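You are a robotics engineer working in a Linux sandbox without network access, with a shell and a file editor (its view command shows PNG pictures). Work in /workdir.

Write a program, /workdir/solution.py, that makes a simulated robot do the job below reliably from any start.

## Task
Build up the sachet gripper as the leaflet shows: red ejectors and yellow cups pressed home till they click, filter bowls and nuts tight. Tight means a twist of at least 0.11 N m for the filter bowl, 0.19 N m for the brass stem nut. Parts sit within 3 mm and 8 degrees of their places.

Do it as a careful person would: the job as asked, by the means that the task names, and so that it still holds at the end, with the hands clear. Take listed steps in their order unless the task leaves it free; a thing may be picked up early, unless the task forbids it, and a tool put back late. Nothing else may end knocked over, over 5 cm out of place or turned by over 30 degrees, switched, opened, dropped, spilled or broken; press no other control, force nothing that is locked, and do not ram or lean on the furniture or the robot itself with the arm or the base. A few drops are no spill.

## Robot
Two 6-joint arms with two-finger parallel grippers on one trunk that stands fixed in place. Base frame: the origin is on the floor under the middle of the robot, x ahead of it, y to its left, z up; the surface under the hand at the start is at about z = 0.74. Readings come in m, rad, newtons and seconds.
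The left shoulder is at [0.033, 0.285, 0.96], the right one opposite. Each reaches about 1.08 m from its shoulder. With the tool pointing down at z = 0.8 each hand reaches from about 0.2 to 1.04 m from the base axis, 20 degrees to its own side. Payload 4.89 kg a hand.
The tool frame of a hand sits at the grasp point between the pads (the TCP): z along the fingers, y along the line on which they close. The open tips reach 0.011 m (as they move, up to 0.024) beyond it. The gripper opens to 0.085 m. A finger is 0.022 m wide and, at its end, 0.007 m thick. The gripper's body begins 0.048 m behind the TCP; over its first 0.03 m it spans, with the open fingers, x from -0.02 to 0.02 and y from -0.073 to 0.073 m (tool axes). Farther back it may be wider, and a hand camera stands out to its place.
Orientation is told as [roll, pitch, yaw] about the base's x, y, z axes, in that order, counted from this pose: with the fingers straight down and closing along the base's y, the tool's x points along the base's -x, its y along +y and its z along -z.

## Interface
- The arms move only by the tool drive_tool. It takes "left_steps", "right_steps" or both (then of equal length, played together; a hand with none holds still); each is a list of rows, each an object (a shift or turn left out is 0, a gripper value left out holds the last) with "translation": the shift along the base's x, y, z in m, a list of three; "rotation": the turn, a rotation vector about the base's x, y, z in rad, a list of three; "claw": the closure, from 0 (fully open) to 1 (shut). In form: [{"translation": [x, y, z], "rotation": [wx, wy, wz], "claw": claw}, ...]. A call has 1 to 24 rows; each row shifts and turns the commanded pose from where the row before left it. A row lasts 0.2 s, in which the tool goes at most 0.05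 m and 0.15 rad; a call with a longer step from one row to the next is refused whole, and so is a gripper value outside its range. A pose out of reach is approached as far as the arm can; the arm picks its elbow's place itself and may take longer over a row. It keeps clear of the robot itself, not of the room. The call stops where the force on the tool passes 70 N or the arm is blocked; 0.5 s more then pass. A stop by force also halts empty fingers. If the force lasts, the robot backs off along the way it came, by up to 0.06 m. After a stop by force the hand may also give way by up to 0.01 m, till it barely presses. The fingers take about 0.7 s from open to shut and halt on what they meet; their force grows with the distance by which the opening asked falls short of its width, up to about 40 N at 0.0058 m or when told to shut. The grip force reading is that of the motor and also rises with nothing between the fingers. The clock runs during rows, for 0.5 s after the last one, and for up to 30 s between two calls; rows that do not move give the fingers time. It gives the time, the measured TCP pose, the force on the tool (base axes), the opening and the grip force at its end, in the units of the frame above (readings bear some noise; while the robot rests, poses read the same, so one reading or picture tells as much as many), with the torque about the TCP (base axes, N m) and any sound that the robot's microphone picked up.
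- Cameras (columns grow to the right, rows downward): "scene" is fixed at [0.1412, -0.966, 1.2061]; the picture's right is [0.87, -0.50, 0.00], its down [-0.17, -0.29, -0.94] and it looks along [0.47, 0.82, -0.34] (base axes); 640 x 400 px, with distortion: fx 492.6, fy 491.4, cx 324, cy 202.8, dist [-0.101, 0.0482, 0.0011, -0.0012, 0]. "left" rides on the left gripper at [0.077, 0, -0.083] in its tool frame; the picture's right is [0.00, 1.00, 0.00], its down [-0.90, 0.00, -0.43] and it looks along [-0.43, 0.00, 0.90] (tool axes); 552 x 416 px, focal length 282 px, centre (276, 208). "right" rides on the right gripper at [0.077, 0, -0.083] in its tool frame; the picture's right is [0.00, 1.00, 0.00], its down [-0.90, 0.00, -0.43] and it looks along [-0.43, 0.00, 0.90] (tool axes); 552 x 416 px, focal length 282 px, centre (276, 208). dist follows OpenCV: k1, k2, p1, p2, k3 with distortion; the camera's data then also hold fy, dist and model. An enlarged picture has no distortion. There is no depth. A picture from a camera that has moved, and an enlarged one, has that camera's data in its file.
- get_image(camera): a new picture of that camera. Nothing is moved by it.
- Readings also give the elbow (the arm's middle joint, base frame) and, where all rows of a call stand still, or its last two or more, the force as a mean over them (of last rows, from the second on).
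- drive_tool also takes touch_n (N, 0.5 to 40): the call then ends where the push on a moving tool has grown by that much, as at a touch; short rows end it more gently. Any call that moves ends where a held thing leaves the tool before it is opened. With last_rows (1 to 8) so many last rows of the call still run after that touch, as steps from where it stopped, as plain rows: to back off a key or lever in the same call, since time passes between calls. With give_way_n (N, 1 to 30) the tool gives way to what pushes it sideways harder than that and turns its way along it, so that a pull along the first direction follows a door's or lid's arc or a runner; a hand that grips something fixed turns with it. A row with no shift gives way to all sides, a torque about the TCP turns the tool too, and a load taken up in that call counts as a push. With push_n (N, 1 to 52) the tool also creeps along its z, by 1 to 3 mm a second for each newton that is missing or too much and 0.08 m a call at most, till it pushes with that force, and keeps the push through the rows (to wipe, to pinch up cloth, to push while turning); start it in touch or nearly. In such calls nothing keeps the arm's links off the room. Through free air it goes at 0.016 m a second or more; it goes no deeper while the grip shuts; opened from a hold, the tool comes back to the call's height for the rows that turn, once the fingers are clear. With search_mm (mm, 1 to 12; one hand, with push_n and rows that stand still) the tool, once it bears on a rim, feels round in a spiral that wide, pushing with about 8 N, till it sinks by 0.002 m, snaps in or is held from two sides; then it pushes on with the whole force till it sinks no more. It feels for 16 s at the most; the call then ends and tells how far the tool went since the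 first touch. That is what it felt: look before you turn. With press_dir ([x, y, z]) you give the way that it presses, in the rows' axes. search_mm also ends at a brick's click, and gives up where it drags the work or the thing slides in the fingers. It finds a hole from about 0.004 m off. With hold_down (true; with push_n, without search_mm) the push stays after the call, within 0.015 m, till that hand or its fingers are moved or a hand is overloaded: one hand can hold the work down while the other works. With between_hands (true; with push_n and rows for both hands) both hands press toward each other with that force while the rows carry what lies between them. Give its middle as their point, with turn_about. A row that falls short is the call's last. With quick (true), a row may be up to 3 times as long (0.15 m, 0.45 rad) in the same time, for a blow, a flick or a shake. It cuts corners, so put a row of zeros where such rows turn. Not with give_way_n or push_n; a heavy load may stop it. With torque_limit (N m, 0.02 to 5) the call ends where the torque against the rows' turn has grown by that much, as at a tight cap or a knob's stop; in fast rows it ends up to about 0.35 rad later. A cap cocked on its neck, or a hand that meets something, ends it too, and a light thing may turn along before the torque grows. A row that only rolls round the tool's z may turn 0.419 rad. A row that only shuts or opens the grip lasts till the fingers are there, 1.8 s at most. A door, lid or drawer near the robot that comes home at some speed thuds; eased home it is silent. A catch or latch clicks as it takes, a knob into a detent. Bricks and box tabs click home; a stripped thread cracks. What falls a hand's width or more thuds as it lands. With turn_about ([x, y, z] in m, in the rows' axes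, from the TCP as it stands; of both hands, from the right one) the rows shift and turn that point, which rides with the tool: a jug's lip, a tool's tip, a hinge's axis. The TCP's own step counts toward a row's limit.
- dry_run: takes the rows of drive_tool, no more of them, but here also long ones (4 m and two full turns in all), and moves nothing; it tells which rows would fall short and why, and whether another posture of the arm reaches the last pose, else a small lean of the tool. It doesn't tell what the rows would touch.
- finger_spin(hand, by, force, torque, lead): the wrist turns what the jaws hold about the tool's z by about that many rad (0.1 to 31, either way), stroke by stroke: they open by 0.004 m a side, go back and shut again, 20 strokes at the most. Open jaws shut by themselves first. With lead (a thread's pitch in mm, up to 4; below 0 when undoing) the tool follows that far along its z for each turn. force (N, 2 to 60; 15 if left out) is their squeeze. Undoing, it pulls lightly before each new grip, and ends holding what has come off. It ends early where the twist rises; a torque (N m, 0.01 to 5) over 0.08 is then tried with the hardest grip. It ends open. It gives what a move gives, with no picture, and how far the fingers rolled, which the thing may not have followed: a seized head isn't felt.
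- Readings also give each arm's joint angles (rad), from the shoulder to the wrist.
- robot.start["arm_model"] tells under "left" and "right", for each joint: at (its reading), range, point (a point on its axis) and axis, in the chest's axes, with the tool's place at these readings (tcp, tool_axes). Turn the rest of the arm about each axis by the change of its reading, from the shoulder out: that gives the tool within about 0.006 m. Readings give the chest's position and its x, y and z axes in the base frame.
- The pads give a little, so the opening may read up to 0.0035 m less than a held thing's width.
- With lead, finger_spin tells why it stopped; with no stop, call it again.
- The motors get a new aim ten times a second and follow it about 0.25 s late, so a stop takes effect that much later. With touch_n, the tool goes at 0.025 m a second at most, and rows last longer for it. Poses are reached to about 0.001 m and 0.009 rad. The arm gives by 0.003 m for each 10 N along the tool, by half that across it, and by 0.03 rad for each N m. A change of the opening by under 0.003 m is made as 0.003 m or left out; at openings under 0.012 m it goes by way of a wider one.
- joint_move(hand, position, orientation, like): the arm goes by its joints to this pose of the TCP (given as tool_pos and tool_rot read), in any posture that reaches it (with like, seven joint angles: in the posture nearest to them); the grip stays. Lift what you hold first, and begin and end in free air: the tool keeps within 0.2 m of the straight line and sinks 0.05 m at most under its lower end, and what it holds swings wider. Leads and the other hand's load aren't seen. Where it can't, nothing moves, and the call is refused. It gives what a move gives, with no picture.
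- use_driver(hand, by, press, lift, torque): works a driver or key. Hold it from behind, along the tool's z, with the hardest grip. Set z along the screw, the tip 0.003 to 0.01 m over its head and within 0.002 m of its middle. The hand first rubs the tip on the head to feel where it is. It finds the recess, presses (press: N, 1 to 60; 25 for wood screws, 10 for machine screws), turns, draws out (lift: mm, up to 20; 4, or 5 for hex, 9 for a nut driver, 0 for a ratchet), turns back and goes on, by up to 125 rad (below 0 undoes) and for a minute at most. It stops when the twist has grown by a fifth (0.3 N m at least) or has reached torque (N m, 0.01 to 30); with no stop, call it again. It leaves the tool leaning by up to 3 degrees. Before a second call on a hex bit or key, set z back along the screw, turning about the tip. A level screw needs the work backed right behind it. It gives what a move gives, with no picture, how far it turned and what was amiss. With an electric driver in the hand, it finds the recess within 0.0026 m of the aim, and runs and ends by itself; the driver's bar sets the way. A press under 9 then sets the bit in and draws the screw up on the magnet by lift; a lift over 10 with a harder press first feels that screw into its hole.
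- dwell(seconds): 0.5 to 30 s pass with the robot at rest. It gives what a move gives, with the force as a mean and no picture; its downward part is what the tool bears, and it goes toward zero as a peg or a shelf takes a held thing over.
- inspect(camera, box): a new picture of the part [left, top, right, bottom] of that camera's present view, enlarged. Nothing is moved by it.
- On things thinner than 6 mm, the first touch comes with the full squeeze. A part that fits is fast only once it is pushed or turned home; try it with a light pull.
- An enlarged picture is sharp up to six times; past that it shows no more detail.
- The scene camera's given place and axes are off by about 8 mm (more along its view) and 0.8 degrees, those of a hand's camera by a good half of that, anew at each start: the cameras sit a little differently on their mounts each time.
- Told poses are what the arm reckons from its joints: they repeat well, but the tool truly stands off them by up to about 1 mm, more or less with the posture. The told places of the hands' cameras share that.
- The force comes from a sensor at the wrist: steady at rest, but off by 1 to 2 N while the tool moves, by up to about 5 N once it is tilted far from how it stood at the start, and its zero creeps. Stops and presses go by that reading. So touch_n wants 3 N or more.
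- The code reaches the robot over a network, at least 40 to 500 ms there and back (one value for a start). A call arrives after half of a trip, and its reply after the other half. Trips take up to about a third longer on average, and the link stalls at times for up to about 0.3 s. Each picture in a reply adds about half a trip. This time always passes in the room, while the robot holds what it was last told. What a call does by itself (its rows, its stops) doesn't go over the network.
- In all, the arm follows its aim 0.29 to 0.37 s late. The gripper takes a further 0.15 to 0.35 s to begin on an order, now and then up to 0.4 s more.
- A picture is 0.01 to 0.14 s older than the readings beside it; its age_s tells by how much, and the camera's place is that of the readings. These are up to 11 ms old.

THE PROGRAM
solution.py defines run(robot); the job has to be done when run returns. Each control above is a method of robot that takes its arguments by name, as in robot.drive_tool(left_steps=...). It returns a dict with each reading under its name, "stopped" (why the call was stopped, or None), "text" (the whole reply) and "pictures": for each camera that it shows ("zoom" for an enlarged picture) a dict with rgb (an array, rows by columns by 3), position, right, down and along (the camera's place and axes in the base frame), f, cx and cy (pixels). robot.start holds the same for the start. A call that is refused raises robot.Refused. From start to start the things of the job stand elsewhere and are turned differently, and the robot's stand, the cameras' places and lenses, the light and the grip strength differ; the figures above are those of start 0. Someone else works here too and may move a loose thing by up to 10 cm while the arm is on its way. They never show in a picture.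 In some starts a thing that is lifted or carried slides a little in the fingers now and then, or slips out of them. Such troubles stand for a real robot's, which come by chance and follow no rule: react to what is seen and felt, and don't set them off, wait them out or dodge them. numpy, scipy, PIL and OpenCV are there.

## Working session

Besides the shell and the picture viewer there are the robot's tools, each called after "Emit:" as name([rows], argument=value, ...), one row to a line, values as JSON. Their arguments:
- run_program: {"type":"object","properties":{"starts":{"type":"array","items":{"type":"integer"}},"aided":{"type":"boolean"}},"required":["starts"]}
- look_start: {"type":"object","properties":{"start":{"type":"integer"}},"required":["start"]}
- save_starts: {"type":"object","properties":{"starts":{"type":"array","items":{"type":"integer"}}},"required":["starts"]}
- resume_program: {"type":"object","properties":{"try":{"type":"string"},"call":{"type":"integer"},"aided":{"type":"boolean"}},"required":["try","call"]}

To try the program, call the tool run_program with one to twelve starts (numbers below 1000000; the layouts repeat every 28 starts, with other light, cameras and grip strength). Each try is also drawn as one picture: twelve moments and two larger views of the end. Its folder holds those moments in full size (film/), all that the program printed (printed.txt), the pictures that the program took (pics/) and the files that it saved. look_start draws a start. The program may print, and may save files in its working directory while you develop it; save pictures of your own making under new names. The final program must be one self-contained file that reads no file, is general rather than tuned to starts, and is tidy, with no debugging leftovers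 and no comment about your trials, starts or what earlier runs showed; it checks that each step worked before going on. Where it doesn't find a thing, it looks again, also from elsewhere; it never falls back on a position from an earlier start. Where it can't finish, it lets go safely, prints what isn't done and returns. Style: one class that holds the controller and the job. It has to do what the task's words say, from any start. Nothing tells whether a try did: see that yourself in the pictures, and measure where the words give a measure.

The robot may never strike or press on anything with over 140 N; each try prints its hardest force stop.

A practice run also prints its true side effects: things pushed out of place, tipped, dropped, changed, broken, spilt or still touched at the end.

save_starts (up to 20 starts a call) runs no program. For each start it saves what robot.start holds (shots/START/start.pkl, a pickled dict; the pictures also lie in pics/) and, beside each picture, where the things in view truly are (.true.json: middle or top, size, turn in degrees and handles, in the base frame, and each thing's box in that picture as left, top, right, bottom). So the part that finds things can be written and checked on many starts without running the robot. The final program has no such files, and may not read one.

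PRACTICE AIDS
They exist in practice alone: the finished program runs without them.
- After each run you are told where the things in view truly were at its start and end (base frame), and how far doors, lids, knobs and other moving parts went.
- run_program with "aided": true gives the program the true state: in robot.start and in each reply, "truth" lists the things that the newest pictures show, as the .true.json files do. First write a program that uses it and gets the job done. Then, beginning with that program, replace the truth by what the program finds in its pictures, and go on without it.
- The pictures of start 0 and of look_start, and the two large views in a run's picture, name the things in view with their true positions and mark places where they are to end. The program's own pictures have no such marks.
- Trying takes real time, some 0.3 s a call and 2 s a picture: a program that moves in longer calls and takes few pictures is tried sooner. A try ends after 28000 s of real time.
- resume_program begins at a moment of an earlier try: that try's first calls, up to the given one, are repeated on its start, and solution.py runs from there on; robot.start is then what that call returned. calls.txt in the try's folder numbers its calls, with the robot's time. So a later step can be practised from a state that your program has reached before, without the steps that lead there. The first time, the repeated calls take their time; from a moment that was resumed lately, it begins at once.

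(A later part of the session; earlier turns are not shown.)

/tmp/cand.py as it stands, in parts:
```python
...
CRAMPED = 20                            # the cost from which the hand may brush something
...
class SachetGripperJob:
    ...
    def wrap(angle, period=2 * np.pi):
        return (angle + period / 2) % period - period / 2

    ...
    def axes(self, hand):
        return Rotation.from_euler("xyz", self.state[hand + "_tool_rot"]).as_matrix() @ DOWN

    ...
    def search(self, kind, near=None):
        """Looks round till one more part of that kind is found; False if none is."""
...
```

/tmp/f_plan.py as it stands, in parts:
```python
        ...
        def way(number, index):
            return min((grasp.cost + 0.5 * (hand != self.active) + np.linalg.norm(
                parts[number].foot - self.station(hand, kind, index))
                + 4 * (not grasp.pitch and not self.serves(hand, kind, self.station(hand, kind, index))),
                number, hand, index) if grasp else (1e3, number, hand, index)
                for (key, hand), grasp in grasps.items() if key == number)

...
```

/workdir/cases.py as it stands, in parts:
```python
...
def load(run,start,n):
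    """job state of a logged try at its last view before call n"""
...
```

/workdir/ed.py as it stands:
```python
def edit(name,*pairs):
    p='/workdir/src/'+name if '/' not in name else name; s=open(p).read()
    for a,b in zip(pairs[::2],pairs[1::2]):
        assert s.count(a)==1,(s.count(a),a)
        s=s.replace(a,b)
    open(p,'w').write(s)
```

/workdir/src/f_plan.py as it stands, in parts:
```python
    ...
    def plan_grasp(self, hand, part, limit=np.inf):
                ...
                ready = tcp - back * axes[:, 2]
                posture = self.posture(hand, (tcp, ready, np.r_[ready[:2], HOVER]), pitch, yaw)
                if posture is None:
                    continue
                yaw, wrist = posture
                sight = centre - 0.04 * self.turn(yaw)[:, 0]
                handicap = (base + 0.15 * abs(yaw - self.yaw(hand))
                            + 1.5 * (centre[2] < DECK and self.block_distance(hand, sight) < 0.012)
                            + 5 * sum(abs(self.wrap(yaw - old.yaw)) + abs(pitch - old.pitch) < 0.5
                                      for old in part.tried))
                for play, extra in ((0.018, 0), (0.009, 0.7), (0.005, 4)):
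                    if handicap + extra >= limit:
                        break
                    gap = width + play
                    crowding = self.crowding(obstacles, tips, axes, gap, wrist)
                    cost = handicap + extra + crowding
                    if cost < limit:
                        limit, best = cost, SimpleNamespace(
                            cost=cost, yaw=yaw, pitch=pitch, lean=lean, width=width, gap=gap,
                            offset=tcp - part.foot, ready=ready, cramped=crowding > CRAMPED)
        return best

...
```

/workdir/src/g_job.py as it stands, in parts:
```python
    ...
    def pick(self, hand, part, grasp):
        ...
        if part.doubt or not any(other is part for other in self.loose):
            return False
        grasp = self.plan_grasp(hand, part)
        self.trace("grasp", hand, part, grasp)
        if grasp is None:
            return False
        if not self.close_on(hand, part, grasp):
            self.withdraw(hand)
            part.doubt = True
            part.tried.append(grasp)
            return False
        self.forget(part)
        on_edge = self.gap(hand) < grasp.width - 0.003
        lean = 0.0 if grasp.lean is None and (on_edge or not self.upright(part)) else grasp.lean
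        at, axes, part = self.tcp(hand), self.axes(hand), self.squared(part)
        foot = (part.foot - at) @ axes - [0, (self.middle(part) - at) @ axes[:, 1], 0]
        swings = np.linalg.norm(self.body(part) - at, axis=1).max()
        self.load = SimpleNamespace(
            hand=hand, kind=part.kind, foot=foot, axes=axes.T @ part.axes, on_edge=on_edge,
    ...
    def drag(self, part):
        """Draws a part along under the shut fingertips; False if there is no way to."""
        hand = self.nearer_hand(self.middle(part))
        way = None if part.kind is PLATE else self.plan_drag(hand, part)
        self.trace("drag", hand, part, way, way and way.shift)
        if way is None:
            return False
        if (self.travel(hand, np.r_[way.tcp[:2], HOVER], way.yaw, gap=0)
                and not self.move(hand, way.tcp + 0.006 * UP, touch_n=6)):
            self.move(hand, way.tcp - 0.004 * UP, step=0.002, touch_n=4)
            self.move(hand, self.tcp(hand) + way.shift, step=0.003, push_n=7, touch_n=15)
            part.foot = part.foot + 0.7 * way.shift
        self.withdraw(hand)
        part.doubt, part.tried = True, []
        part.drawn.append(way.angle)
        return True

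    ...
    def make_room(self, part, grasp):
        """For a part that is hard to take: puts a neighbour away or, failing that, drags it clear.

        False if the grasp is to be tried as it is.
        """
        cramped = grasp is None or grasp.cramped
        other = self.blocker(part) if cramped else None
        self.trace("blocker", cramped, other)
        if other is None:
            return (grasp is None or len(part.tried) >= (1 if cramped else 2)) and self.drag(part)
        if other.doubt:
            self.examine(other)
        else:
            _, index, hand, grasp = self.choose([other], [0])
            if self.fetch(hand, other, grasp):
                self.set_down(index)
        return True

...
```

```bash
cd /workdir; python3 - <<'E'
import re,glob
# grasps of nuts on the deck that were stopped by a touch
for d in sorted(glob.glob('runs/034_*')):
    L=open(d+'/log.txt').read().split('\n')
    for i,l in enumerate(L):
        if '] grasp' in l and 'stem nut' in l:
            m=re.search(r'foot=\[([^]]*)\]',l); z=float(m.group(1).split()[2])
            if z<0.79: continue
            for k in range(i+1,min(i+12,len(L))):
                if "touch_n': 6" in L[k]:
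                    if 'force on the tool changed' in L[k]:
                        print(d[-3:],l[:200]); print('     ',re.sub(r'\s+',' ',L[k])[:300])
                    break
E
```

```text
200 [415 774s] grasp right {kind=stem nut foot=[ 0.6314 -0.1629  0.795 ] doubt=False sure=1.0} {cost=31.1577 yaw=2.4435 pitch=-0.2 lean=-0.2 gap=0.035}
      [419 783s] . r n=4 {'touch_n': 6} p=[0.6312, -0.1623, 0.8398] r=[0.002, -0.204, 2.442] F=[-0.2, -1.5, 0.7] Mz=-0.06 g=0.0352/0.5 stopped in row 3 (right hand): the force on the tool changed by as much as was asked; the commanded pose now lies on the row's line, as far along as the tool got
200 [490 974s] grasp left {kind=stem nut foot=[ 0.5996 -0.1337  0.8112] doubt=False sure=1.0} {cost=46.6887 yaw=0.0 pitch=0.2 lean=0.2 gap=0.031}
      [494 982s] . l n=4 {'touch_n': 6} p=[0.616, -0.1338, 0.8441] r=[0.0, 0.201, 0.002] F=[0.4, -0.3, 1.9] Mz=-0.03 g=0.0313/0.4 stopped in row 4 (left hand): the force on the tool changed by as much as was asked; the commanded pose now lies on the row's line, as far along as the tool got
200 [515 1056s] grasp right {kind=stem nut foot=[ 0.6002 -0.1339  0.8117] doubt=False sure=1.0} {cost=46.4497 yaw=-0.0 pitch=0.2 lean=0.2 gap=0.031}
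      [519 1064s] . r n=4 {'touch_n': 6} p=[0.6178, -0.1331, 0.8456] r=[0.0, 0.198, -0.002] F=[-0.3, -1.2, 1.1] Mz=-0.04 g=0.0308/0.1 stopped in row 3 (right hand): the force on the tool changed by as much as was asked; the commanded pose now lies on the row's line, as far along as the tool got
200 [541 1138s] grasp right {kind=stem nut foot=[ 0.6002 -0.1337  0.8117] doubt=False sure=1.0} {cost=46.4224 yaw=-0.0 pitch=0.2 lean=0.2 gap=0.031}
      [545 1146s] . r n=4 {'touch_n': 6} p=[0.6172, -0.1338, 0.8455] r=[0.004, 0.197, 0.0] F=[-0.2, -2.3, 1.1] Mz=-0.06 g=0.0315/0.6 stopped in row 3 (right hand): the force on the tool changed by as much as was asked; the commanded pose now lies on the row's line, as far along as the tool got
202 [587 1309s] grasp right {kind=stem nut foot=[ 0.5762 -0.1773  0.809 ] doubt=False sure=1.0} {cost=42.5188 yaw=2.7925 pitch=-0.2 lean=-0.2 gap=0.044}
      [591 1318s] . r n=4 {'touch_n': 6} p=[0.5776, -0.1767, 0.8434] r=[0.005, -0.204, 2.791] F=[-1.1, 0.0, 0.8] Mz=-0.08 g=0.0445/0.1 stopped in row 3 (right hand): the force on the tool changed by as much as was asked; the commanded pose now lies on the row's line, as far along as the tool got
202 [613 1374s] grasp right {kind=stem nut foot=[ 0.5792 -0.1721  0.809 ] doubt=False sure=1.0} {cost=39.7407 yaw=2.618 pitch=0.0 lean=0.0 gap=0.035}
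      [617 1383s] . r n=3 {'touch_n': 6} p=[0.5756, -0.1701, 0.8379] r=[-0.002, 0.0, 2.62] F=[-0.7, 1.0, 0.2] Mz=-0.03 g=0.0348/0.2 stopped in row 3 (right hand): the force on the tool changed by as much as was asked; the commanded pose now lies on the row's line, as far along as the tool got
202 [639 1437s] grasp right {kind=stem nut foot=[ 0.582  -0.1703  0.809 ] doubt=False sure=1.0} {cost=39.3107 yaw=2.2689 pitch=-0.2 lean=-0.2 gap=0.035}
      [643 1446s] . r n=4 {'touch_n': 6} p=[0.5864, -0.176, 0.839] r=[0.002, -0.203, 2.274] F=[-0.1, 0.0, -1.3] Mz=-0.08 g=0.0351/0.1 stopped in row 4 (right hand): the force on the tool changed by as much as was asked; the commanded pose now lies on the row's line, as far along as the tool got
203 [361 658s] grasp right {kind=stem nut foot=[ 0.546  -0.1533  0.8045] doubt=False sure=1.0} {cost=33.6196 yaw=1.5151 pitch=-0.4 lean=0.6871 gap=0.044}
      [365 662s] . r n=4 {'touch_n': 6} p=[0.5452, -0.1816, 0.8351] r=[-0.004, -0.4, 1.515] F=[-0.7, -0.4, -0.2] Mz=0.02 g=0.0444/0.0 stopped in row 4 (right hand): the force on the tool changed by as much as was asked; the commanded pose now lies on the row's line, as far along as the tool got
203 [375 682s] grasp right {kind=stem nut foot=[ 0.5459 -0.1536  0.8037] doubt=False sure=1.0} {cost=35.4753 yaw=-1.628 pitch=0.7 lean=-0.3664 gap=0.035}
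      [380 690s] . r n=4 {'touch_n': 6} p=[0.5443, -0.193, 0.8405] r=[0.002, 0.7, -1.625] F=[-1.4, -0.6, -0.9] Mz=-0.06 g=0.0357/0.1 stopped in row 3 (right hand): the force on the tool changed by as much as was asked; the commanded pose now lies on the row's line, as far along as the tool got
203 [391 711s] grasp right {kind=stem nut foot=[ 0.5458 -0.1535  0.804 ] doubt=False sure=1.0} {cost=38.4583 yaw=1.4996 pitch=-0.2 lean=0.8639 gap=0.044}
      [395 716s] . r n=4 {'touch_n': 6} p=[0.5443, -0.1773, 0.8471] r=[0.002, -0.197, 1.496] F=[0.2, -1.4, -1.1] Mz=0.05 g=0.0444/0.0 stopped in row 3 (right hand): the force on the tool changed by as much as was asked; the commanded pose now lies on the row's line, as far along as the tool got
203 [406 743s] grasp left {kind=stem nut foot=[ 0.5457 -0.1536  0.803 ] doubt=False sure=1.0} {cost=40.021 yaw=-1.6192 pitch=0.4 lean=-0.58 gap=0.035}
      [410 749s] . l n=4 {'touch_n': 6} p=[0.5442, -0.1823, 0.8378] r=[0.007, 0.4, -1.614] F=[1.2, -1.3, -0.2] Mz=0.05 g=0.0357/0.1 stopped in row 4 (left hand): the force on the tool changed by as much as was asked; the commanded pose now lies on the row's line, as far along as the tool got
203 [421 775s] grasp right {kind=stem nut foot=[ 0.5453 -0.1545  0.8013] doubt=False sure=1.0} {cost=44.6304 yaw=1.5714 pitch=-0.58 lean=0.308 gap=0.035}
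      [426 782s] . r n=4 {'touch_n': 6} p=[0.5454, -0.1858, 0.8298] r=[0.002, -0.576, 1.571] F=[-0.9, -1.5, -1.4] Mz=-0.01 g=0.0351/0.1 stopped in row 4 (right hand): the force on the tool changed by as much as was asked; the commanded pose now lies on the row's line, as far along as the tool got
204 [424 864s] grasp right {kind=stem nut foot=[ 0.6216 -0.1475  0.809 ] doubt=False sure=1.0} {cost=21.1344 yaw=2.9671 pitch=0.2 lean=0.2 gap=0.035}
      [428 871s] . r n=4 {'touch_n': 6} p=[0.624, -0.1473, 0.8287] r=[0.0, 0.201, 2.967] F=[0.3, 1.2, -0.3] Mz=0.07 g=0.0353/0.0 stopped in row 4 (right hand): the force on the tool changed by as much as was asked; the commanded pose now lies on the row's line, as far along as the tool got
204 [438 897s] grasp right {kind=stem nut foot=[ 0.6219 -0.1475  0.809 ] doubt=False sure=1.0} {cost=21.1353 yaw=-0.1745 pitch=-0.2 lean=-0.2 gap=0.035}
      [442 904s] . r n=4 {'touch_n': 6} p=[0.625, -0.1479, 0.8295] r=[0.0, -0.205, -0.173] F=[-0.1, 0.7, 0.9] Mz=0.04 g=0.0347/0.0 stopped in row 4 (right hand): the force on the tool changed by as much as was asked; the commanded pose now lies on the row's line, as far along as the tool got
204 [584 1244s] grasp left {kind=stem nut foot=[ 0.6512 -0.1221  0.808 ] doubt=False sure=1.0} {cost=36.8233 yaw=1.0173 pitch=-0.2 lean=-0.2 gap=0.035}
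      [588 1251s] . l n=4 {'touch_n': 6} p=[0.6513, -0.1232, 0.8337] r=[0.002, -0.201, 1.019] F=[0.8, -0.9, -0.5] Mz=-0.01 g=0.0353/0.1 stopped in row 4 (left hand): the force on the tool changed by as much as was asked; the commanded pose now lies on the row's line, as far along as the tool got
206 [465 915s] grasp right {kind=stem nut foot=[ 0.5738 -0.0862  0.808 ] doubt=False sure=1.0} {cost=36.7952 yaw=0.3762 pitch=0.0 lean=0.0 gap=0.032}
      [469 922s] . r n=3 {'touch_n': 6} p=[0.5869, -0.0733, 0.8376] r=[0.0, -0.005, 0.384] F=[-0.1, -0.4, 0.2] Mz=0.02 g=0.0324/0.1 stopped in row 3 (right hand): the force on the tool changed by as much as was asked; the commanded pose now lies on the row's line, as far along as the tool got
206 [515 1030s] grasp right {kind=stem nut foot=[ 0.5835 -0.1095  0.8043] doubt=False sure=1.0} {cost=34.0764 yaw=1.9904 pitch=-0.58 lean=0.5528 gap=0.035}
      [520 1037s] . r n=4 {'touch_n': 6} p=[0.5965, -0.1382, 0.829] r=[0.004, -0.58, 1.99] F=[-1.5, -1.5, -1.1] Mz=0.01 g=0.0353/0.0 stopped in row 4 (right hand): the force on the tool changed by as much as was asked; the commanded pose now lies on the row's line, as far along as the tool got
206 [531 1057s] grasp right {kind=stem nut foot=[ 0.5838 -0.1097  0.8048] doubt=False sure=1.0} {cost=34.6993 yaw=-1.1326 pitch=0.7 lean=-0.41 gap=0.035}
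      [536 1065s] . r n=4 {'touch_n': 6} p=[0.5978, -0.1401, 0.8332] r=[0.0, 0.698, -1.131] F=[-2.0, -1.0, -0.7] Mz=-0.01 g=0.0347/0.0 stopped in row 4 (right hand): the force on the tool changed by as much as was asked; the commanded pose now lies on the row's line, as far along as the tool got
206 [547 1085s] grasp right {kind=stem nut foot=[ 0.5836 -0.1095  0.8049] doubt=False sure=1.0} {cost=39.3282 yaw=2.0039 pitch=-0.58 lean=0.5549 gap=0.035}
      [552 1092s] . r n=4 {'touch_n': 6} p=[0.5961, -0.1387, 0.8301] r=[0.005, -0.585, 2.002] F=[-2.1, -1.5, -0.8] Mz=-0.05 g=0.0347/0.1 stopped in row 4 (right hand): the force on the tool changed by as much as was asked; the commanded pose now lies on the row's line, as far along as the tool got
206 [563 1112s] grasp right {kind=stem nut foot=[ 0.5837 -0.1094  0.8048] doubt=False sure=1.0} {cost=39.801 yaw=-1.1342 pitch=0.7 lean=-0.4254 gap=0.035}
      [568 1121s] . r n=4 {'touch_n': 6} p=[0.5968, -0.1393, 0.8316] r=[-0.003, 0.697, -1.143] F=[-2.3, -0.7, -1.0] Mz=0.01 g=0.0356/0.1 stopped in row 4 (right hand): the force on the tool changed by as much as was asked; the commanded pose now lies on the row's line, as far along as the tool got
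206 [579 1141s] grasp right {kind=stem nut foot=[ 0.5836 -0.1096  0.8045] doubt=False sure=1.0} {cost=44.3867 yaw=2.0127 pitch=-0.58 lean=0.5486 gap=0.035}
      [584 1148s] . r n=4 {'touch_n': 6} p=[0.5968, -0.1392, 0.83] r=[0.009, -0.58, 2.005] F=[-1.7, -1.5, -0.6] Mz=-0.06 g=0.0344/0.1 stopped in row 4 (right hand): the force on the tool changed by as much as was asked; the commanded pose now lies on the row's line, as far along as the tool got
206 [595 1169s] grasp right {kind=stem nut foot=[ 0.5837 -0.1095  0.8049] doubt=False sure=1.0} {cost=44.6365 yaw=-1.1371 pitch=0.7 lean=-0.4273 gap=0.035}
      [600 1177s] . r n=4 {'touch_n': 6} p=[0.5963, -0.1397, 0.832] r=[0.001, 0.703, -1.135] F=[-2.4, -1.1, -1.0] Mz=-0.04 g=0.0347/0.1 stopped in row 4 (right hand): the force on the tool changed by as much as was asked; the commanded pose now lies on the row's line, as far along as the tool got
207 [449 997s] grasp right {kind=stem nut foot=[ 0.7143 -0.1108  0.808 ] doubt=False sure=1.0} {cost=37.8681 yaw=0.1234 pitch=0.2 lean=0.2 gap=0.044}
      [453 1004s] . r n=4 {'touch_n': 6} p=[0.7178, -0.1102, 0.8436] r=[0.005, 0.203, 0.124] F=[0.1, -0.2, 2.6] Mz=-0.01 g=0.0444/1.0 stopped in row 3 (right hand): the force on the tool changed by as much as was asked; the commanded pose now lies on the row's line, as far along as the tool got
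207 [475 1062s] grasp right {kind=stem nut foot=[ 0.7173 -0.1184  0.8131] doubt=False sure=1.0} {cost=42.5041 yaw=0.0 pitch=0.0 lean=0.0 gap=0.044}
      [479 1070s] . r n=3 {'touch_n': 6} p=[0.7102, -0.1188, 0.846] r=[0.0, -0.002, -0.002] F=[-0.1, 0.9, 2.9] Mz=-0.01 g=0.044/0.1 stopped in row 2 (right hand): the force on the tool changed by as much as was asked; the commanded pose now lies on the row's line, as far along as the tool got
207 [502 1136s] grasp left {kind=stem nut foot=[ 0.7186 -0.12    0.795 ] doubt=False sure=1.0} {cost=29.7494 yaw=0.3491 pitch=0.0 lean=None gap=0.035}
      [506 1145s] . l n=3 {'touch_n': 6} p=[0.7199, -0.1197, 0.8468] r=[0.006, 0.0, 0.346] F=[1.5, -0.8, 2.1] Mz=0.02 g=0.0352/0.0 stopped in row 2 (left hand): the force on the tool changed by as much as was asked; the commanded pose now lies on the row's line, as far along as the tool got
208 [373 756s] grasp left {kind=stem nut foot=[ 0.5648 -0.1659  0.807 ] doubt=False sure=1.0} {cost=41.344 yaw=0.0 pitch=0.0 lean=0.0 gap=0.044}
      [377 765s] . l n=3 {'touch_n': 6} p=[0.5616, -0.1667, 0.8467] r=[0.0, -0.002, -0.004] F=[0.5, 0.1, 2.8] Mz=0.0 g=0.0444/0.4 stopped in row 2 (left hand): the force on the tool changed by as much as was asked; the commanded pose now lies on the row's line, as far along as the tool got
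209 [429 1053s] grasp right {kind=stem nut foot=[ 0.5252 -0.2483  0.795 ] doubt=False sure=1.0} {cost=8.875 yaw=0.1745 pitch=0.0 lean=0.0 gap=0.035}
      [433 1063s] . r n=2 {'touch_n': 6} p=[0.5256, -0.2482, 0.8312] r=[0.005, 0.003, 0.171] F=[-0.1, 0.3, -0.7] Mz=0.0 g=0.0347/0.1 stopped in row 2 (right hand): the force on the tool changed by as much as was asked; the commanded pose now lies on the row's line, as far along as the tool got
209 [468 1188s] grasp left {kind=stem nut foot=[ 0.5224 -0.2526  0.795 ] doubt=False sure=1.0} {cost=14.513 yaw=0.1745 pitch=0.0 lean=0.0 gap=0.031}
      [472 1198s] . l n=2 {'touch_n': 6} p=[0.5227, -0.2531, 0.8326] r=[0.007, 0.004, 0.171] F=[-1.2, -0.3, -0.4] Mz=0.0 g=0.0317/0.1 stopped in row 2 (left hand): the force on the tool changed by as much as was asked; the commanded pose now lies on the row's line, as far along as the tool got
209 [485 1249s] grasp left {kind=stem nut foot=[ 0.5224 -0.2526  0.795 ] doubt=False sure=1.0} {cost=14.6238 yaw=-2.9671 pitch=0.0 lean=0.0 gap=0.031}
      [489 1259s] . l n=2 {'touch_n': 6} p=[0.5222, -0.2531, 0.8324] r=[0.004, -0.002, -2.969] F=[-0.3, 0.6, 0.6] Mz=-0.01 g=0.0307/0.0 stopped in row 2 (left hand): the force on the tool changed by as much as was asked; the commanded pose now lies on the row's line, as far along as the tool got
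209 [514 1346s] grasp left {kind=stem nut foot=[ 0.531  -0.2498  0.795 ] doubt=False sure=1.0} {cost=10.4182 yaw=-0.1745 pitch=0.0 lean=0.0 gap=0.035}
      [518 1356s] . l n=2 {'touch_n': 6} p=[0.5311, -0.25, 0.8319] r=[-0.003, -0.002, -0.174] F=[-0.8, 0.3, -0.9] Mz=0.01 g=0.0347/0.0 stopped in row 2 (left hand): the force on the tool changed by as much as was asked; the commanded pose now lies on the row's line, as far along as the tool got
210 [459 992s] grasp right {kind=stem nut foot=[ 0.5811 -0.0433  0.795 ] doubt=False sure=1.0} {cost=27.7102 yaw=0.6981 pitch=0.0 lean=None gap=0.044}
      [463 1001s] . r n=3 {'touch_n': 6} p=[0.5813, -0.0427, 0.8366] r=[0.007, -0.005, 0.702] F=[-0.2, -0.9, 1.7] Mz=-0.01 g=0.044/0.0 stopped in row 3 (right hand): the force on the tool changed by as much as was asked; the commanded pose now lies on the row's line, as far along as the tool got
210 [494 1100s] grasp left {kind=stem nut foot=[ 0.5789 -0.0771  0.795 ] doubt=False sure=1.0} {cost=31.6561 yaw=-0.5236 pitch=0.2 lean=0.2 gap=0.035}
      [498 1110s] . l n=4 {'touch_n': 6} p=[0.5781, -0.0765, 0.8404] r=[-0.002, 0.208, -0.52] F=[-0.5, -0.2, 0.4] Mz=0.01 g=0.0352/0.0 stopped in row 3 (left hand): the force on the tool changed by as much as was asked; the commanded pose now lies on the row's line, as far along as the tool got
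211 [413 804s] grasp right {kind=stem nut foot=[ 0.7055 -0.2088  0.809 ] doubt=False sure=1.0} {cost=43.0373 yaw=-0.0 pitch=0.0 lean=0.0 gap=0.044}
      [417 812s] . r n=3 {'touch_n': 6} p=[0.7096, -0.209, 0.8469] r=[0.0, 0.002, -0.003] F=[0.4, -0.5, 1.4] Mz=0.07 g=0.0439/0.0 stopped in row 2 (right hand): the force on the tool changed by as much as was asked; the commanded pose now lies on the row's line, as far along as the tool got
211 [439 865s] grasp right {kind=stem nut foot=[ 0.7237 -0.2097  0.809 ] doubt=False sure=1.0} {cost=41.6965 yaw=2.7925 pitch=-0.2 lean=-0.2 gap=0.035}
      [443 872s] . r n=4 {'touch_n': 6} p=[0.7248, -0.2095, 0.8438] r=[0.011, -0.199, 2.792] F=[0.8, 0.3, 2.6] Mz=0.08 g=0.0351/0.0 stopped in row 3 (right hand): the force on the tool changed by as much as was asked; the commanded pose now lies on the row's line, as far along as the tool got
211 [525 1065s] grasp right {kind=stem nut foot=[ 0.7214 -0.1005  0.795 ] doubt=False sure=1.0} {cost=9.2783 yaw=2.9671 pitch=0.0 lean=0.0 gap=0.035}
      [529 1074s] . r n=2 {'touch_n': 6} p=[0.7217, -0.1009, 0.8316] r=[-0.007, 0.007, 2.967] F=[0.6, -0.5, 0.6] Mz=0.05 g=0.0351/0.0 stopped in row 2 (right hand): the force on the tool changed by as much as was asked; the commanded pose now lies on the row's line, as far along as the tool got
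211 [539 1099s] grasp right {kind=stem nut foot=[ 0.7215 -0.1003  0.795 ] doubt=False sure=1.0} {cost=9.6621 yaw=-0.1745 pitch=0.0 lean=0.0 gap=0.035}
      [543 1108s] . r n=2 {'touch_n': 6} p=[0.7212, -0.1004, 0.8315] r=[0.007, 0.005, -0.174] F=[0.4, -0.1, 1.2] Mz=0.08 g=0.0356/0.0 stopped in row 2 (right hand): the force on the tool changed by as much as was asked; the commanded pose now lies on the row's line, as far along as the tool got
211 [565 1166s] grasp right {kind=stem nut foot=[ 0.7256 -0.1009  0.795 ] doubt=False sure=1.0} {cost=9.9477 yaw=2.9671 pitch=0.0 lean=0.0 gap=0.035}
      [569 1175s] . r n=2 {'touch_n': 6} p=[0.726, -0.1015, 0.8315] r=[-0.004, -0.002, 2.969] F=[0.2, -0.7, 1.5] Mz=0.07 g=0.0348/0.1 stopped in row 2 (right hand): the force on the tool changed by as much as was asked; the commanded pose now lies on the row's line, as far along as the tool got
211 [579 1200s] grasp right {kind=stem nut foot=[ 0.7256 -0.1004  0.795 ] doubt=False sure=1.0} {cost=10.6121 yaw=-0.0 pitch=0.0 lean=0.0 gap=0.035}
      [583 1209s] . r n=2 {'touch_n': 6} p=[0.7252, -0.1004, 0.8319] r=[0.002, 0.0, 0.003] F=[0.0, -0.2, 0.9] Mz=0.07 g=0.0348/0.1 stopped in row 2 (right hand): the force on the tool changed by as much as was asked; the commanded pose now lies on the row's line, as far along as the tool got
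```

```bash
cd /workdir; grep -h -B2 "push_n': [47], 'touch_n'" runs/034_*/log.txt runs/03[01]_*/log.txt runs/02[6-9]*/log.txt | sed 's/  */ /g' | cut -c1-330 | head -120
```

```text
[429 820s] . r n=2 {'touch_n': 6} p=[0.6321, -0.1628, 0.8398] r=[-0.002, 0.003, -0.522] F=[-0.7, -1.6, 0.2] Mz=0.0 g=0.0/22.3 
[430 824s] . r n=6 {'touch_n': 4} p=[0.6315, -0.1629, 0.8331] r=[-0.002, 0.002, -0.522] F=[0.0, -0.6, 0.3] Mz=0.01 g=0.0/22.6 stopped in row 6 (right hand): the force on the tool changed by as much as was asked; the commanded pose now lies on the row's line, as far along as the tool got
[431 826s] . r n=7 {'push_n': 7, 'touch_n': 15} p=[0.6394, -0.1451, 0.8328] r=[-0.002, -0.002, -0.522] F=[-2.2, -3.4, 6.2] Mz=0.0 g=0.0/18.2 
--
[529 1098s] . r n=2 {'touch_n': 6} p=[0.6086, -0.1342, 0.8433] r=[-0.003, -0.005, 1.569] F=[1.1, -2.6, 3.4] Mz=0.02 g=0.0/22.4 
[530 1102s] . r n=6 {'touch_n': 4} p=[0.609, -0.134, 0.8429] r=[-0.002, -0.005, 1.569] F=[-0.3, -2.2, 1.9] Mz=0.01 g=0.0/22.6 stopped in row 4 (right hand): the force on the tool changed by as much as was asked; the commanded pose now lies on the row's line, as far along as the tool got
[531 1103s] . r n=11 {'push_n': 7, 'touch_n': 15} p=[0.6377, -0.1345, 0.822] r=[0.005, 0.0, 1.567] F=[-0.4, -2.1, 0.1] Mz=0.01 g=0.0/22.8 
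--
[555 1180s] . r n=2 {'touch_n': 6} p=[0.6086, -0.1346, 0.8435] r=[0.0, -0.002, 1.569] F=[0.7, -2.3, 1.2] Mz=0.02 g=0.0/22.5 
[556 1183s] . r n=6 {'touch_n': 4} p=[0.6086, -0.1345, 0.8432] r=[0.0, -0.002, 1.569] F=[1.1, -2.9, 1.5] Mz=0.01 g=0.0/23.0 stopped in row 3 (right hand): the force on the tool changed by as much as was asked; the commanded pose now lies on the row's line, as far along as the tool got
[557 1184s] . r n=11 {'push_n': 7, 'touch_n': 15} p=[0.6382, -0.1343, 0.8213] r=[0.0, -0.002, 1.569] F=[-0.8, -2.2, -0.3] Mz=0.0 g=0.0/22.7 
--
[601 1343s] . r n=2 {'touch_n': 6} p=[0.5767, -0.1769, 0.8403] r=[-0.003, 0.005, 0.0] F=[-0.2, 0.4, 0.8] Mz=0.0 g=0.0/22.9 
[602 1347s] . r n=6 {'touch_n': 4} p=[0.5762, -0.1773, 0.8334] r=[0.004, 0.0, 0.0] F=[-0.1, 0.2, 0.5] Mz=-0.01 g=0.0/20.0 stopped in row 6 (right hand): the force on the tool changed by as much as was asked; the commanded pose now lies on the row's line, as far along as the tool got
[603 1349s] . r n=7 {'push_n': 7, 'touch_n': 15} p=[0.5785, -0.1715, 0.8334] r=[-0.009, -0.002, 0.0] F=[-1.2, 0.7, 1.5] Mz=-0.01 g=0.0/23.3 stopped in row 5 (right hand): the force on the tool changed by as much as was asked; the commanded pose now lies on the row's line, as far along as the tool got
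--
[627 1408s] . r n=2 {'touch_n': 6} p=[0.5794, -0.1719, 0.8395] r=[0.0, 0.004, -0.525] F=[-0.2, 0.4, 0.0] Mz=-0.03 g=0.0/22.7 
[628 1411s] . r n=6 {'touch_n': 4} p=[0.5794, -0.1719, 0.8332] r=[0.0, -0.005, -0.525] F=[-0.3, 0.1, 0.2] Mz=-0.02 g=0.0/19.7 stopped in row 6 (right hand): the force on the tool changed by as much as was asked; the commanded pose now lies on the row's line, as far along as the tool got
[629 1413s] . r n=7 {'push_n': 7, 'touch_n': 15} p=[0.5813, -0.1706, 0.8335] r=[0.002, -0.005, -0.525] F=[-1.5, 0.3, 1.9] Mz=-0.04 g=0.0/19.7 stopped in row 3 (right hand): the force on the tool changed by as much as was asked; the commanded pose now lies on the row's line, as far along as the tool got
--
[452 930s] . r n=2 {'touch_n': 6} p=[0.6214, -0.1476, 0.8396] r=[0.002, -0.002, 1.573] F=[0.0, -0.1, 0.2] Mz=0.02 g=0.0/29.5 
[453 933s] . r n=6 {'touch_n': 4} p=[0.6218, -0.1475, 0.8328] r=[0.0, -0.002, 1.573] F=[-0.4, 0.1, 0.8] Mz=0.04 g=0.0/26.9 stopped in row 6 (right hand): the force on the tool changed by as much as was asked; the commanded pose now lies on the row's line, as far along as the tool got
[454 935s] . r n=7 {'push_n': 7, 'touch_n': 15} p=[0.6251, -0.1463, 0.8328] r=[0.0, -0.002, 1.573] F=[-0.6, -0.2, 1.5] Mz=0.01 g=0.0/27.0 stopped in row 4 (right hand): the force on the tool changed by as much as was asked; the commanded pose now lies on the row's line, as far along as the tool got
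--
[614 1310s] . l n=2 {'touch_n': 6} p=[0.6524, -0.1202, 0.852] r=[-0.001, -0.003, 1.047] F=[-0.3, -0.6, 0.1] Mz=-0.02 g=0.0/30.3 
[615 1314s] . l n=6 {'touch_n': 4} p=[0.6522, -0.1205, 0.8432] r=[-0.001, -0.003, 1.047] F=[-0.4, -0.5, 0.9] Mz=-0.03 g=0.0/29.8 stopped in row 6 (left hand): the force on the tool changed by as much as was asked; the commanded pose now lies on the row's line, as far along as the tool got
[616 1316s] . l n=10 {'push_n': 7, 'touch_n': 15} p=[0.6421, -0.1483, 0.8444] r=[0.002, 0.0, 1.047] F=[-0.9, 0.1, 9.4] Mz=-0.02 g=0.0/30.1 
--
[479 945s] . r n=2 {'touch_n': 6} p=[0.5711, -0.0792, 0.8513] r=[-0.005, 0.0, -0.004] F=[0.0, -0.6, 0.4] Mz=0.03 g=0.0/29.2 
[480 949s] . r n=6 {'touch_n': 4} p=[0.5709, -0.0792, 0.8437] r=[0.003, -0.002, -0.004] F=[0.1, -0.5, 1.2] Mz=0.03 g=0.0/29.4 stopped in row 6 (right hand): the force on the tool changed by as much as was asked; the commanded pose now lies on the row's line, as far along as the tool got
[481 951s] . r n=10 {'push_n': 7, 'touch_n': 15} p=[0.5918, -0.0588, 0.8447] r=[0.0, 0.0, -0.004] F=[-1.3, -2.6, 9.2] Mz=0.01 g=0.0/29.6 
--
[463 1030s] . r n=2 {'touch_n': 6} p=[0.7138, -0.1179, 0.85] r=[-0.002, 0.004, 2.097] F=[0.2, 0.7, 1.3] Mz=0.0 g=0.0/26.2 
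[464 1033s] . r n=5 {'touch_n': 4} p=[0.7141, -0.1178, 0.843] r=[0.002, -0.004, 2.098] F=[-0.9, 0.5, 3.7] Mz=0.0 g=0.0/26.2 
[465 1035s] . r n=10 {'push_n': 7, 'touch_n': 15} p=[0.7345, -0.1388, 0.8372] r=[0.002, -0.004, 2.098] F=[-0.3, 0.8, 0.4] Mz=-0.01 g=0.0/26.5 
--
[489 1097s] . r n=2 {'touch_n': 6} p=[0.7172, -0.1186, 0.8437] r=[-0.002, 0.0, 2.62] F=[-0.1, 0.9, 1.2] Mz=-0.01 g=0.0/28.7 
[490 1101s] . r n=5 {'touch_n': 4} p=[0.7179, -0.1175, 0.8335] r=[-0.002, 0.0, 2.62] F=[-0.7, 0.4, 1.0] Mz=0.01 g=0.0/28.9 
[491 1103s] . r n=10 {'push_n': 7, 'touch_n': 15} p=[0.7228, -0.1218, 0.8322] r=[0.007, 0.002, 2.619] F=[-0.9, 0.2, 1.9] Mz=-0.01 g=0.0/29.3 stopped in row 4 (right hand): the force on the tool changed by as much as was asked; the commanded pose now lies on the row's line, as far along as the tool got
--
[516 1171s] . l n=2 {'touch_n': 6} p=[0.7188, -0.1204, 0.8392] r=[0.002, 0.003, -3.139] F=[1.0, -0.5, 0.2] Mz=0.03 g=0.0/29.0 
[517 1175s] . l n=5 {'touch_n': 4} p=[0.7191, -0.1206, 0.8325] r=[-0.002, -0.005, -3.14] F=[1.3, 0.0, 0.2] Mz=0.05 g=0.0/26.5 stopped in row 5 (left hand): the force on the tool changed by as much as was asked; the commanded pose now lies on the row's line, as far along as the tool got
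[518 1177s] . l n=10 {'push_n': 7, 'touch_n': 15} p=[0.7399, -0.1417, 0.8325] r=[0.0, 0.003, -3.14] F=[-0.7, 2.9, 8.9] Mz=0.01 g=0.0/26.1 
--
[388 796s] . r n=2 {'touch_n': 6} p=[0.5678, -0.1629, 0.8391] r=[0.007, -0.004, -0.002] F=[0.1, -0.8, 1.2] Mz=0.02 g=0.0/25.0 
[389 800s] . r n=5 {'touch_n': 4} p=[0.5672, -0.163, 0.8332] r=[-0.004, 0.002, -0.002] F=[-0.2, -0.7, 0.8] Mz=0.01 g=0.0/25.2 stopped in row 5 (right hand): the force on the tool changed by as much as was asked; the commanded pose now lies on the row's line, as far along as the tool got
[390 802s] . r n=10 {'push_n': 7, 'touch_n': 15} p=[0.5877, -0.1415, 0.833] r=[0.002, 0.005, -0.002] F=[-2.1, -2.2, 7.3] Mz=-0.01 g=0.0/21.4 
--
[501 1302s] . r n=2 {'touch_n': 6} p=[0.5226, -0.2528, 0.8396] r=[0.003, 0.002, 1.574] F=[-0.5, -1.1, 0.1] Mz=0.02 g=0.0/24.3 
[502 1306s] . r n=6 {'touch_n': 4} p=[0.5225, -0.2528, 0.8331] r=[0.002, -0.003, 1.574] F=[0.8, -0.3, 0.1] Mz=0.02 g=0.0/25.0 stopped in row 6 (right hand): the force on the tool changed by as much as was asked; the commanded pose now lies on the row's line, as far along as the tool got
[503 1308s] . r n=7 {'push_n': 7, 'touch_n': 15} p=[0.5309, -0.2499, 0.8332] r=[0.0, -0.003, 1.574] F=[1.1, -0.4, 1.4] Mz=0.01 g=0.0/23.3 stopped in row 5 (right hand): the force on the tool changed by as much as was asked; the commanded pose now lies on the row's line, as far along as the tool got
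--
[508 1149s] . l n=2 {'touch_n': 6} p=[0.5789, -0.0771, 0.8391] r=[0.003, 0.002, -3.134] F=[-0.5, -0.3, 0.9] Mz=0.02 g=0.0/22.3 
[509 1153s] . l n=5 {'touch_n': 4} p=[0.5785, -0.0771, 0.8335] r=[0.003, 0.002, -3.134] F=[0.1, -0.8, 1.5] Mz=0.03 g=0.0/22.7 stopped in row 5 (left hand): the force on the tool changed by as much as was asked; the commanded pose now lies on the row's line, as far along as the tool got
[510 1155s] . l n=7 {'push_n': 7, 'touch_n': 15} p=[0.5864, -0.0596, 0.8334] r=[-0.002, 0.002, -3.135] F=[-2.2, -2.3, 7.3] Mz=0.02 g=0.0/20.8 
--
[427 836s] . r n=2 {'touch_n': 6} p=[0.714, -0.2092, 0.8394] r=[0.0, -0.007, 0.002] F=[0.3, 0.0, 0.1] Mz=0.05 g=0.0/35.4 
[428 840s] . r n=6 {'touch_n': 4} p=[0.7132, -0.2098, 0.8327] r=[0.003, 0.002, 0.002] F=[0.3, -0.1, 1.1] Mz=0.07 g=0.0/33.7 stopped in row 6 (right hand): the force on the tool changed by as much as was asked; the commanded pose now lies on the row's line, as far along as the tool got
[429 842s] . r n=7 {'push_n': 7, 'touch_n': 15} p=[0.7331, -0.2091, 0.8327] r=[-0.002, 0.004, 0.001] F=[-2.5, 0.2, 7.0] Mz=0.05 g=0.0/33.6 
--
[453 894s] . r n=2 {'touch_n': 6} p=[0.7241, -0.2091, 0.8395] r=[-0.004, 0.002, -0.002] F=[0.5, -0.4, 0.1] Mz=0.05 g=0.0/35.6 
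[454 897s] . r n=6 {'touch_n': 4} p=[0.7243, -0.2092, 0.8329] r=[-0.004, 0.002, -0.002] F=[0.3, -0.1, 0.9] Mz=0.05 g=0.0/34.4 stopped in row 6 (right hand): the force on the tool changed by as much as was asked; the commanded pose now lies on the row's line, as far along as the tool got
[455 899s] . r n=7 {'push_n': 7, 'touch_n': 15} p=[0.7291, -0.2034, 0.833] r=[0.005, -0.002, -0.002] F=[-0.6, 0.1, 1.4] Mz=0.04 g=0.0/35.4 stopped in row 5 (right hand): the force on the tool changed by as much as was asked; the commanded pose now lies on the row's line, as far along as the tool got
--
[553 1136s] . r n=2 {'touch_n': 6} p=[0.7209, -0.0998, 0.8392] r=[-0.001, -0.004, 0.003] F=[0.4, -0.2, -0.3] Mz=0.06 g=0.0/35.2 
[554 1139s] . r n=5 {'touch_n': 4} p=[0.7215, -0.1, 0.833] r=[0.0, -0.004, 0.003] F=[0.4, 0.3, 0.4] Mz=0.06 g=0.0/33.9 stopped in row 5 (right hand): the force on the tool changed by as much as was asked; the commanded pose now lies on the row's line, as far along as the tool got
[555 1141s] . r n=7 {'push_n': 7, 'touch_n': 15} p=[0.7258, -0.1013, 0.8329] r=[0.003, 0.002, -0.002] F=[0.0, -1.0, 1.1] Mz=0.04 g=0.0/35.6 stopped in row 4 (right hand): the force on the tool changed by as much as was asked; the commanded pose now lies on the row's line, as far along as the tool got
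```

```bash
cd /workdir; cat vw.py; grep -n "DROP\|STUCK\|RESULT" runs/034_start209/log.txt runs/034_start211/log.txt | cut -c1-250
```

```text
"""montage of saved views: run_dir a b ..."""
import sys,pickle,cv2,numpy as np
out=[]
for spec in sys.argv[1:]:
    d,a,b=spec.split(':'); P=pickle.load(open(f'runs/{d}/views.pkl','rb'))
    for v in P['views']:
        if int(a)<=v['n']<=int(b):
            im=cv2.resize(cv2.imdecode(v['png'],1)[...,::-1],(345,260)).copy()
            cv2.putText(im,f"{d[-3:]} n={v['n']}",(3,14),0,0.5,(0,0,255),1); out.append(im)
out=out[:25]; out+=[out[0]*0]*(-len(out)%5)
cv2.imwrite('/tmp/vw.png',np.vstack([np.hstack(out[i:i+5]) for i in range(0,len(out),5)]))
runs/034_start209/log.txt:188:[183 392s] DROP spacer sleeve: [0.001 0.052 0.011]/0
runs/034_start209/log.txt:207:[201 442s] RESULT spacer sleeve 1
runs/034_start209/log.txt:267:[252 560s] DROP backing plate: [-0.018 -0.009  0.025]/177
runs/034_start209/log.txt:299:[282 646s] RESULT backing plate 2
runs/034_start209/log.txt:303:[285 650s] DROP backing plate: [-0.013  0.033  0.025]/3
runs/034_start209/log.txt:321:[302 692s] RESULT backing plate 1
runs/034_start209/log.txt:381:[357 826s] DROP stem nut: [ 0.024 -0.134 -0.048]/180 [0.    0.031 0.007]/0
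runs/034_start209/log.txt:400:[375 894s] RESULT stem nut 1
runs/034_start209/log.txt:404:[378 899s] DROP stem nut: [ 0.024 -0.134 -0.048]/180 [ 0.028 -0.031  0.007]/180
runs/034_start209/log.txt:422:[396 958s] RESULT stem nut 1
runs/034_start209/log.txt:426:[399 962s] DROP stem nut: [ 0.024 -0.134 -0.048]/180 [ 0.019 -0.013  0.013]/90
runs/034_start209/log.txt:479:[451 1127s] RESULT stem nut 4
runs/034_start209/log.txt:483:[454 1132s] DROP stem nut: [ 0.024 -0.134 -0.048]/180 [-0.005 -0.053  0.007]/0
runs/034_start209/log.txt:566:[535 1416s] RESULT stem nut 9
runs/034_start209/log.txt:570:[538 1420s] DROP stem nut: [ 0.024 -0.134 -0.048]/180 [-0.017 -0.08   0.012]/67
runs/034_start209/log.txt:589:[556 1481s] RESULT stem nut 1
runs/034_start209/log.txt:593:[559 1486s] DROP stem nut: [ 0.024 -0.134 -0.048]/180 [-0.017 -0.08   0.012]/67
runs/034_start209/log.txt:610:[576 1535s] RESULT stem nut 1
runs/034_start211/log.txt:203:[199 342s] DROP spacer sleeve: [-0.008 -0.032  0.011]/0 [-0.087 -0.051 -0.044]/0
runs/034_start211/log.txt:224:[219 395s] RESULT spacer sleeve 1
runs/034_start211/log.txt:299:[286 527s] DROP backing plate: [-0.024 -0.     0.017]/90
runs/034_start211/log.txt:338:[324 615s] RESULT backing plate 3
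runs/034_start211/log.txt:342:[327 619s] DROP backing plate: [-0.025 -0.021  0.017]/90
runs/034_start211/log.txt:381:[365 705s] RESULT backing plate 3
runs/034_start211/log.txt:401:[382 734s] DROP stem nut: [ 0.117 -0.066 -0.048]/0 [0.035 0.024 0.012]/90
runs/034_start211/log.txt:418:[399 773s] RESULT stem nut 1
runs/034_start211/log.txt:422:[402 777s] DROP stem nut: [ 0.117 -0.066 -0.048]/0 [-0.02  -0.06   0.007]/180
runs/034_start211/log.txt:491:[471 936s] RESULT stem nut 9
runs/034_start211/log.txt:495:[474 940s] DROP stem nut: [ 0.117 -0.066 -0.048]/0 [0.022 0.019 0.007]/0
runs/034_start211/log.txt:514:[492 990s] RESULT stem nut 1
runs/034_start211/log.txt:518:[495 994s] DROP stem nut: [ 0.117 -0.066 -0.048]/0 [-0.018  0.051  0.011]/43
runs/034_start211/log.txt:614:[591 1224s] RESULT stem nut 0
runs/034_start211/log.txt:615:[591 1224s] STUCK stem nut: [ 0.117 -0.066 -0.048]/0 [-0.002  0.049  0.007]/0
```

```bash
cd /workdir; python3 - <<'E'
import pickle,cv2,numpy as np
out=[]
for d,a,b in (('034_start209',462,472),('034_start211',575,591)):
    P=pickle.load(open(f'runs/{d}/views.pkl','rb'))
    vs=[v for v in P['views'] if a<=v['n']<=b]
    print([(v['n'],v['hand']) for v in vs])
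    for v in vs[-4:]:
        im=cv2.resize(cv2.imdecode(v['png'],1)[...,::-1],(480,362)).copy()
        cv2.putText(im,f"{d[-3:]} n={v['n']}",(3,14),0,0.5,(0,0,255),1); out.append(im)
out+=[out[0]*0]*(-len(out)%4)
cv2.imwrite('/tmp/vw.png',np.vstack([np.hstack(out[i:i+4]) for i in range(0,len(out),4)]))
E
```

```text
[(463, 'right'), (465, 'right'), (468, 'left'), (471, 'left')]
[(575, 'right'), (577, 'right'), (579, 'right'), (582, 'right'), (587, 'right'), (589, 'right'), (591, 'right')]
```

View /tmp/vw.png

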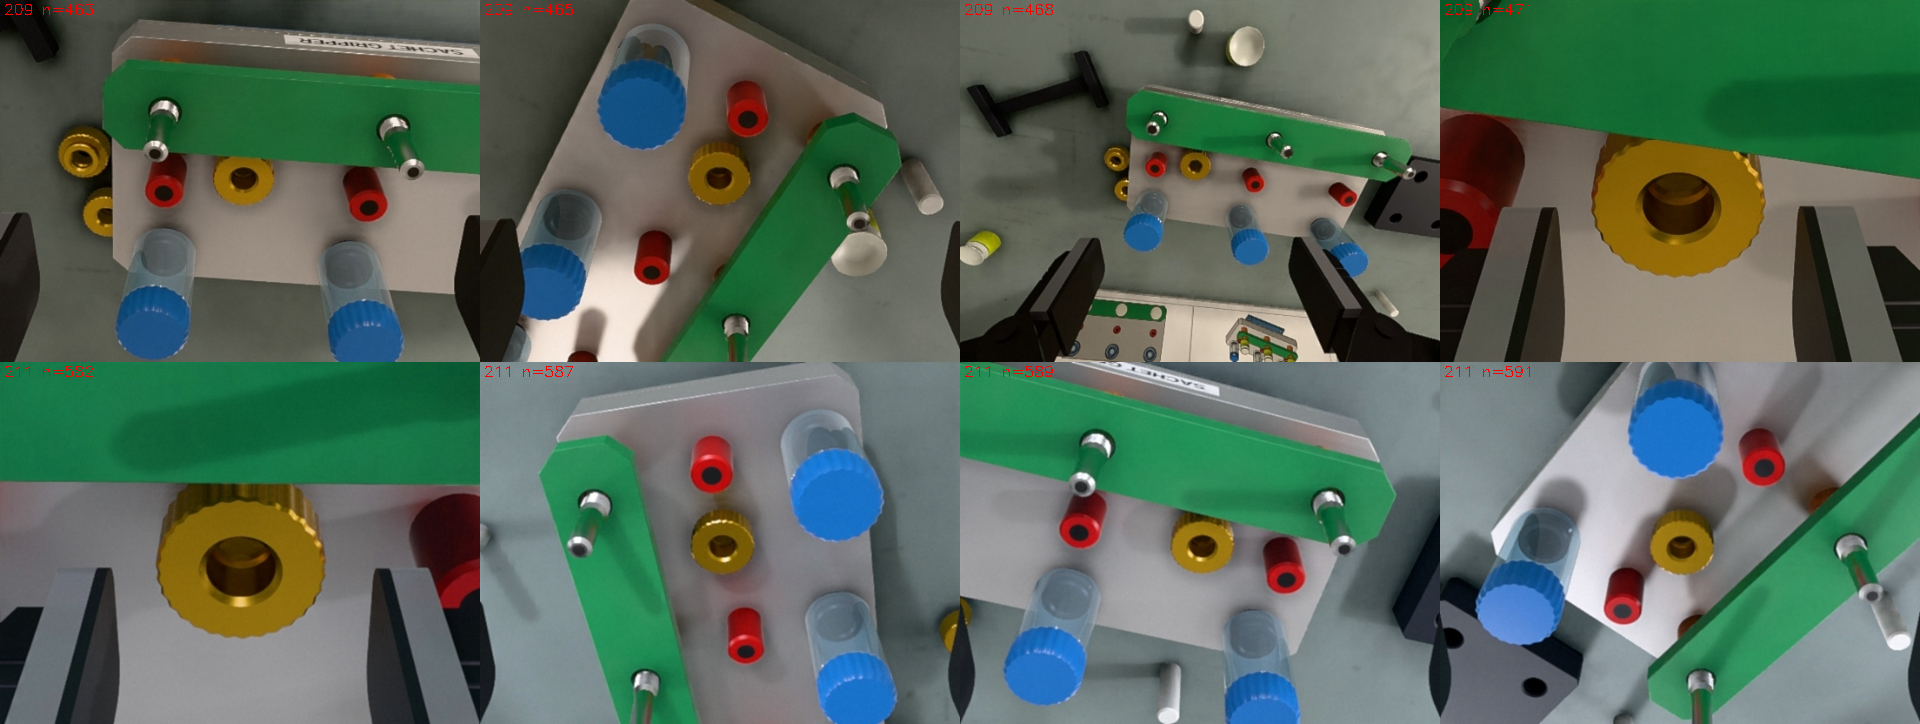

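```bash
cd /workdir; cp -r src src_v8; python3 - <<'E'
from ed import edit
edit('f_plan.py',
"""                            + 5 * sum(abs(self.wrap(yaw - old.yaw)) + abs(pitch - old.pitch) < 0.5
                                      for old in part.tried))
""",
"""                            + 7 * sum(np.abs(np.diag(old.axes.T @ axes)).min() > 0.88
                                      for old in part.tried))
""",
"""                            offset=tcp - part.foot, ready=ready, cramped=crowding > CRAMPED)
""",
"""                            axes=axes, offset=tcp - part.foot, ready=ready,
                            cramped=crowding > CRAMPED)
""")
edit('g_job.py',
"""        part.doubt, part.tried = True, []
        part.drawn.append(way.angle)
""",
"""        part.doubt = True
        part.drawn.append(way.angle)
""",
"""            return (grasp is None or len(part.tried) >= (1 if cramped else 2)) and self.drag(part)
""",
"""            patience = len(part.drawn) + (1 if cramped else 2)
            return (grasp is None or len(part.tried) >= patience) and self.drag(part)
""")
E
python3 fin.py /tmp/f.py; cat cases.py | head -60; cat t32.py
```

```text
1778 lines
from off import *
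def load(run,start,n):
    """job state of a logged try at its last view before call n"""
    P=pickle.load(open(f'runs/{run}_start{start}/views.pkl','rb'))
    j=job(shot(start)); j.mount,j.tint,j.sites,j.leaflet,j.bare=(P[k] for k in ('mount','tint','sites','leaflet','bare'))
    vs=[v for v in P['views'] if v['n']<n]
    v=[v for v in vs if any(p['examined'] for p in v['loose'])][-1]
    j.done=[(STEPS[k],i) for k,i in v['done']]
    j.loose=[SimpleNamespace(**dict(p,kind=STEPS[p['kind']])) for p in v['loose']]
    return j
def lying(kind,middle,yaw):
    ax=Job.turn(yaw,np.pi/2); p=Job.thing(kind,np.array(middle)-ax[:,2]*kind.height/2,ax); p.examined=True; return p
def case27():
    j=job(shot(27)); j.sites={h:np.array([0.628,-0.25,0.]) for h in SIDE}; j.bare[:]=True
    j.leaflet=np.c_[np.full(60,0.83),np.linspace(-0.4,-0.1,60)]
    j.done=[(k,i) for k in (EJECTOR,FILTER,BOWL,SLEEVE) for i in (-1,0,1)]+[(PLATE,0),(NUT,-1),(NUT,1)]
    p=lying(NUT,(0.58,-0.328,0.753),np.pi/2-0.05); j.loose=[p,j.thing(CUP,[0.533,-0.298,BENCH])]
    return j,p
def case(run,start,n,kind):
    j=load(run,start,n); return j,[p for p in j.loose if p.kind is kind and p.examined][-1]
CASES={'27':case27,'168':lambda:case('018',168,730,SLEEVE),'170':lambda:case('018',170,671,NUT),'171':lambda:case('018',171,537,NUT),
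       '172':lambda:case('018',172,1013,NUT),'179':lambda:case('019',179,183,EJECTOR)}
def room(j,hand,p,g):
    axes=j.turn(g.yaw,g.pitch)@DOWN; tips=p.foot+g.offset+j.tip(g.width)*axes[:,2]
    return j.clearance(j.obstacles(hand,p)[0],tips,axes,g.gap),(tips-j.middle(p))@axes
if __name__=='__main__':
  for name,f in CASES.items():
    try: j,p=f()
    except Exception as e: print(name,repr(e)); continue
    print(name,p.kind.name,'middle',j.middle(p),'rel',j.in_block(j.site('right'),j.middle(p)),'axis',p.axes[:,2])
    for h in SIDE:
        t=time.time(); g=j.plan_grasp(h,p)
        print('   ',h,None if g is None else (round(g.cost,1),round(g.yaw,2),g.pitch,g.lean,round(g.width,3),round(g.gap,3),room(j,h,p,g)),f'{time.time()-t:.1f}s')
from cases import *
def c171():
    j=load('018',171,470); return j,[p for p in j.loose if p.kind is NUT and p.examined][-1]
def flat(x,y):
    def f():
        j,p=c171(); p.foot=j.on_block(j.site('right'),[x,y,0]); return j,p
    return f
CASES['171']=c171; CASES['211']=flat(-0.003,-0.021); CASES['under']=flat(-0.02,-0.04); CASES['under2']=flat(-0.026,-0.04); CASES['bowl']=flat(0.018,-0.015)
for name,f in CASES.items():
    j,p=f(); p.drawn=[]; h=j.nearer_hand(j.middle(p))
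    g=j.plan_grasp(h,p)
    print(name,p.kind.name,'rel',j.in_block(j.site('right'),j.middle(p)),'axis',p.axes[:,2],'grasp',g and (round(g.cost,1),g.cramped))
    t=time.time(); s=j.plan_drag(h,p)
    print('    drag',None if s is None else f"cost {s.cost:.1f} {h} yaw {s.yaw:.2f} lead {(s.tcp-j.middle(p))[:2]} shift {s.shift}",f'{time.time()-t:.1f}s')
    if s: p.foot=p.foot+s.shift; g=j.plan_grasp(h,p); print('    then',g and (round(g.cost,1),g.cramped))
```

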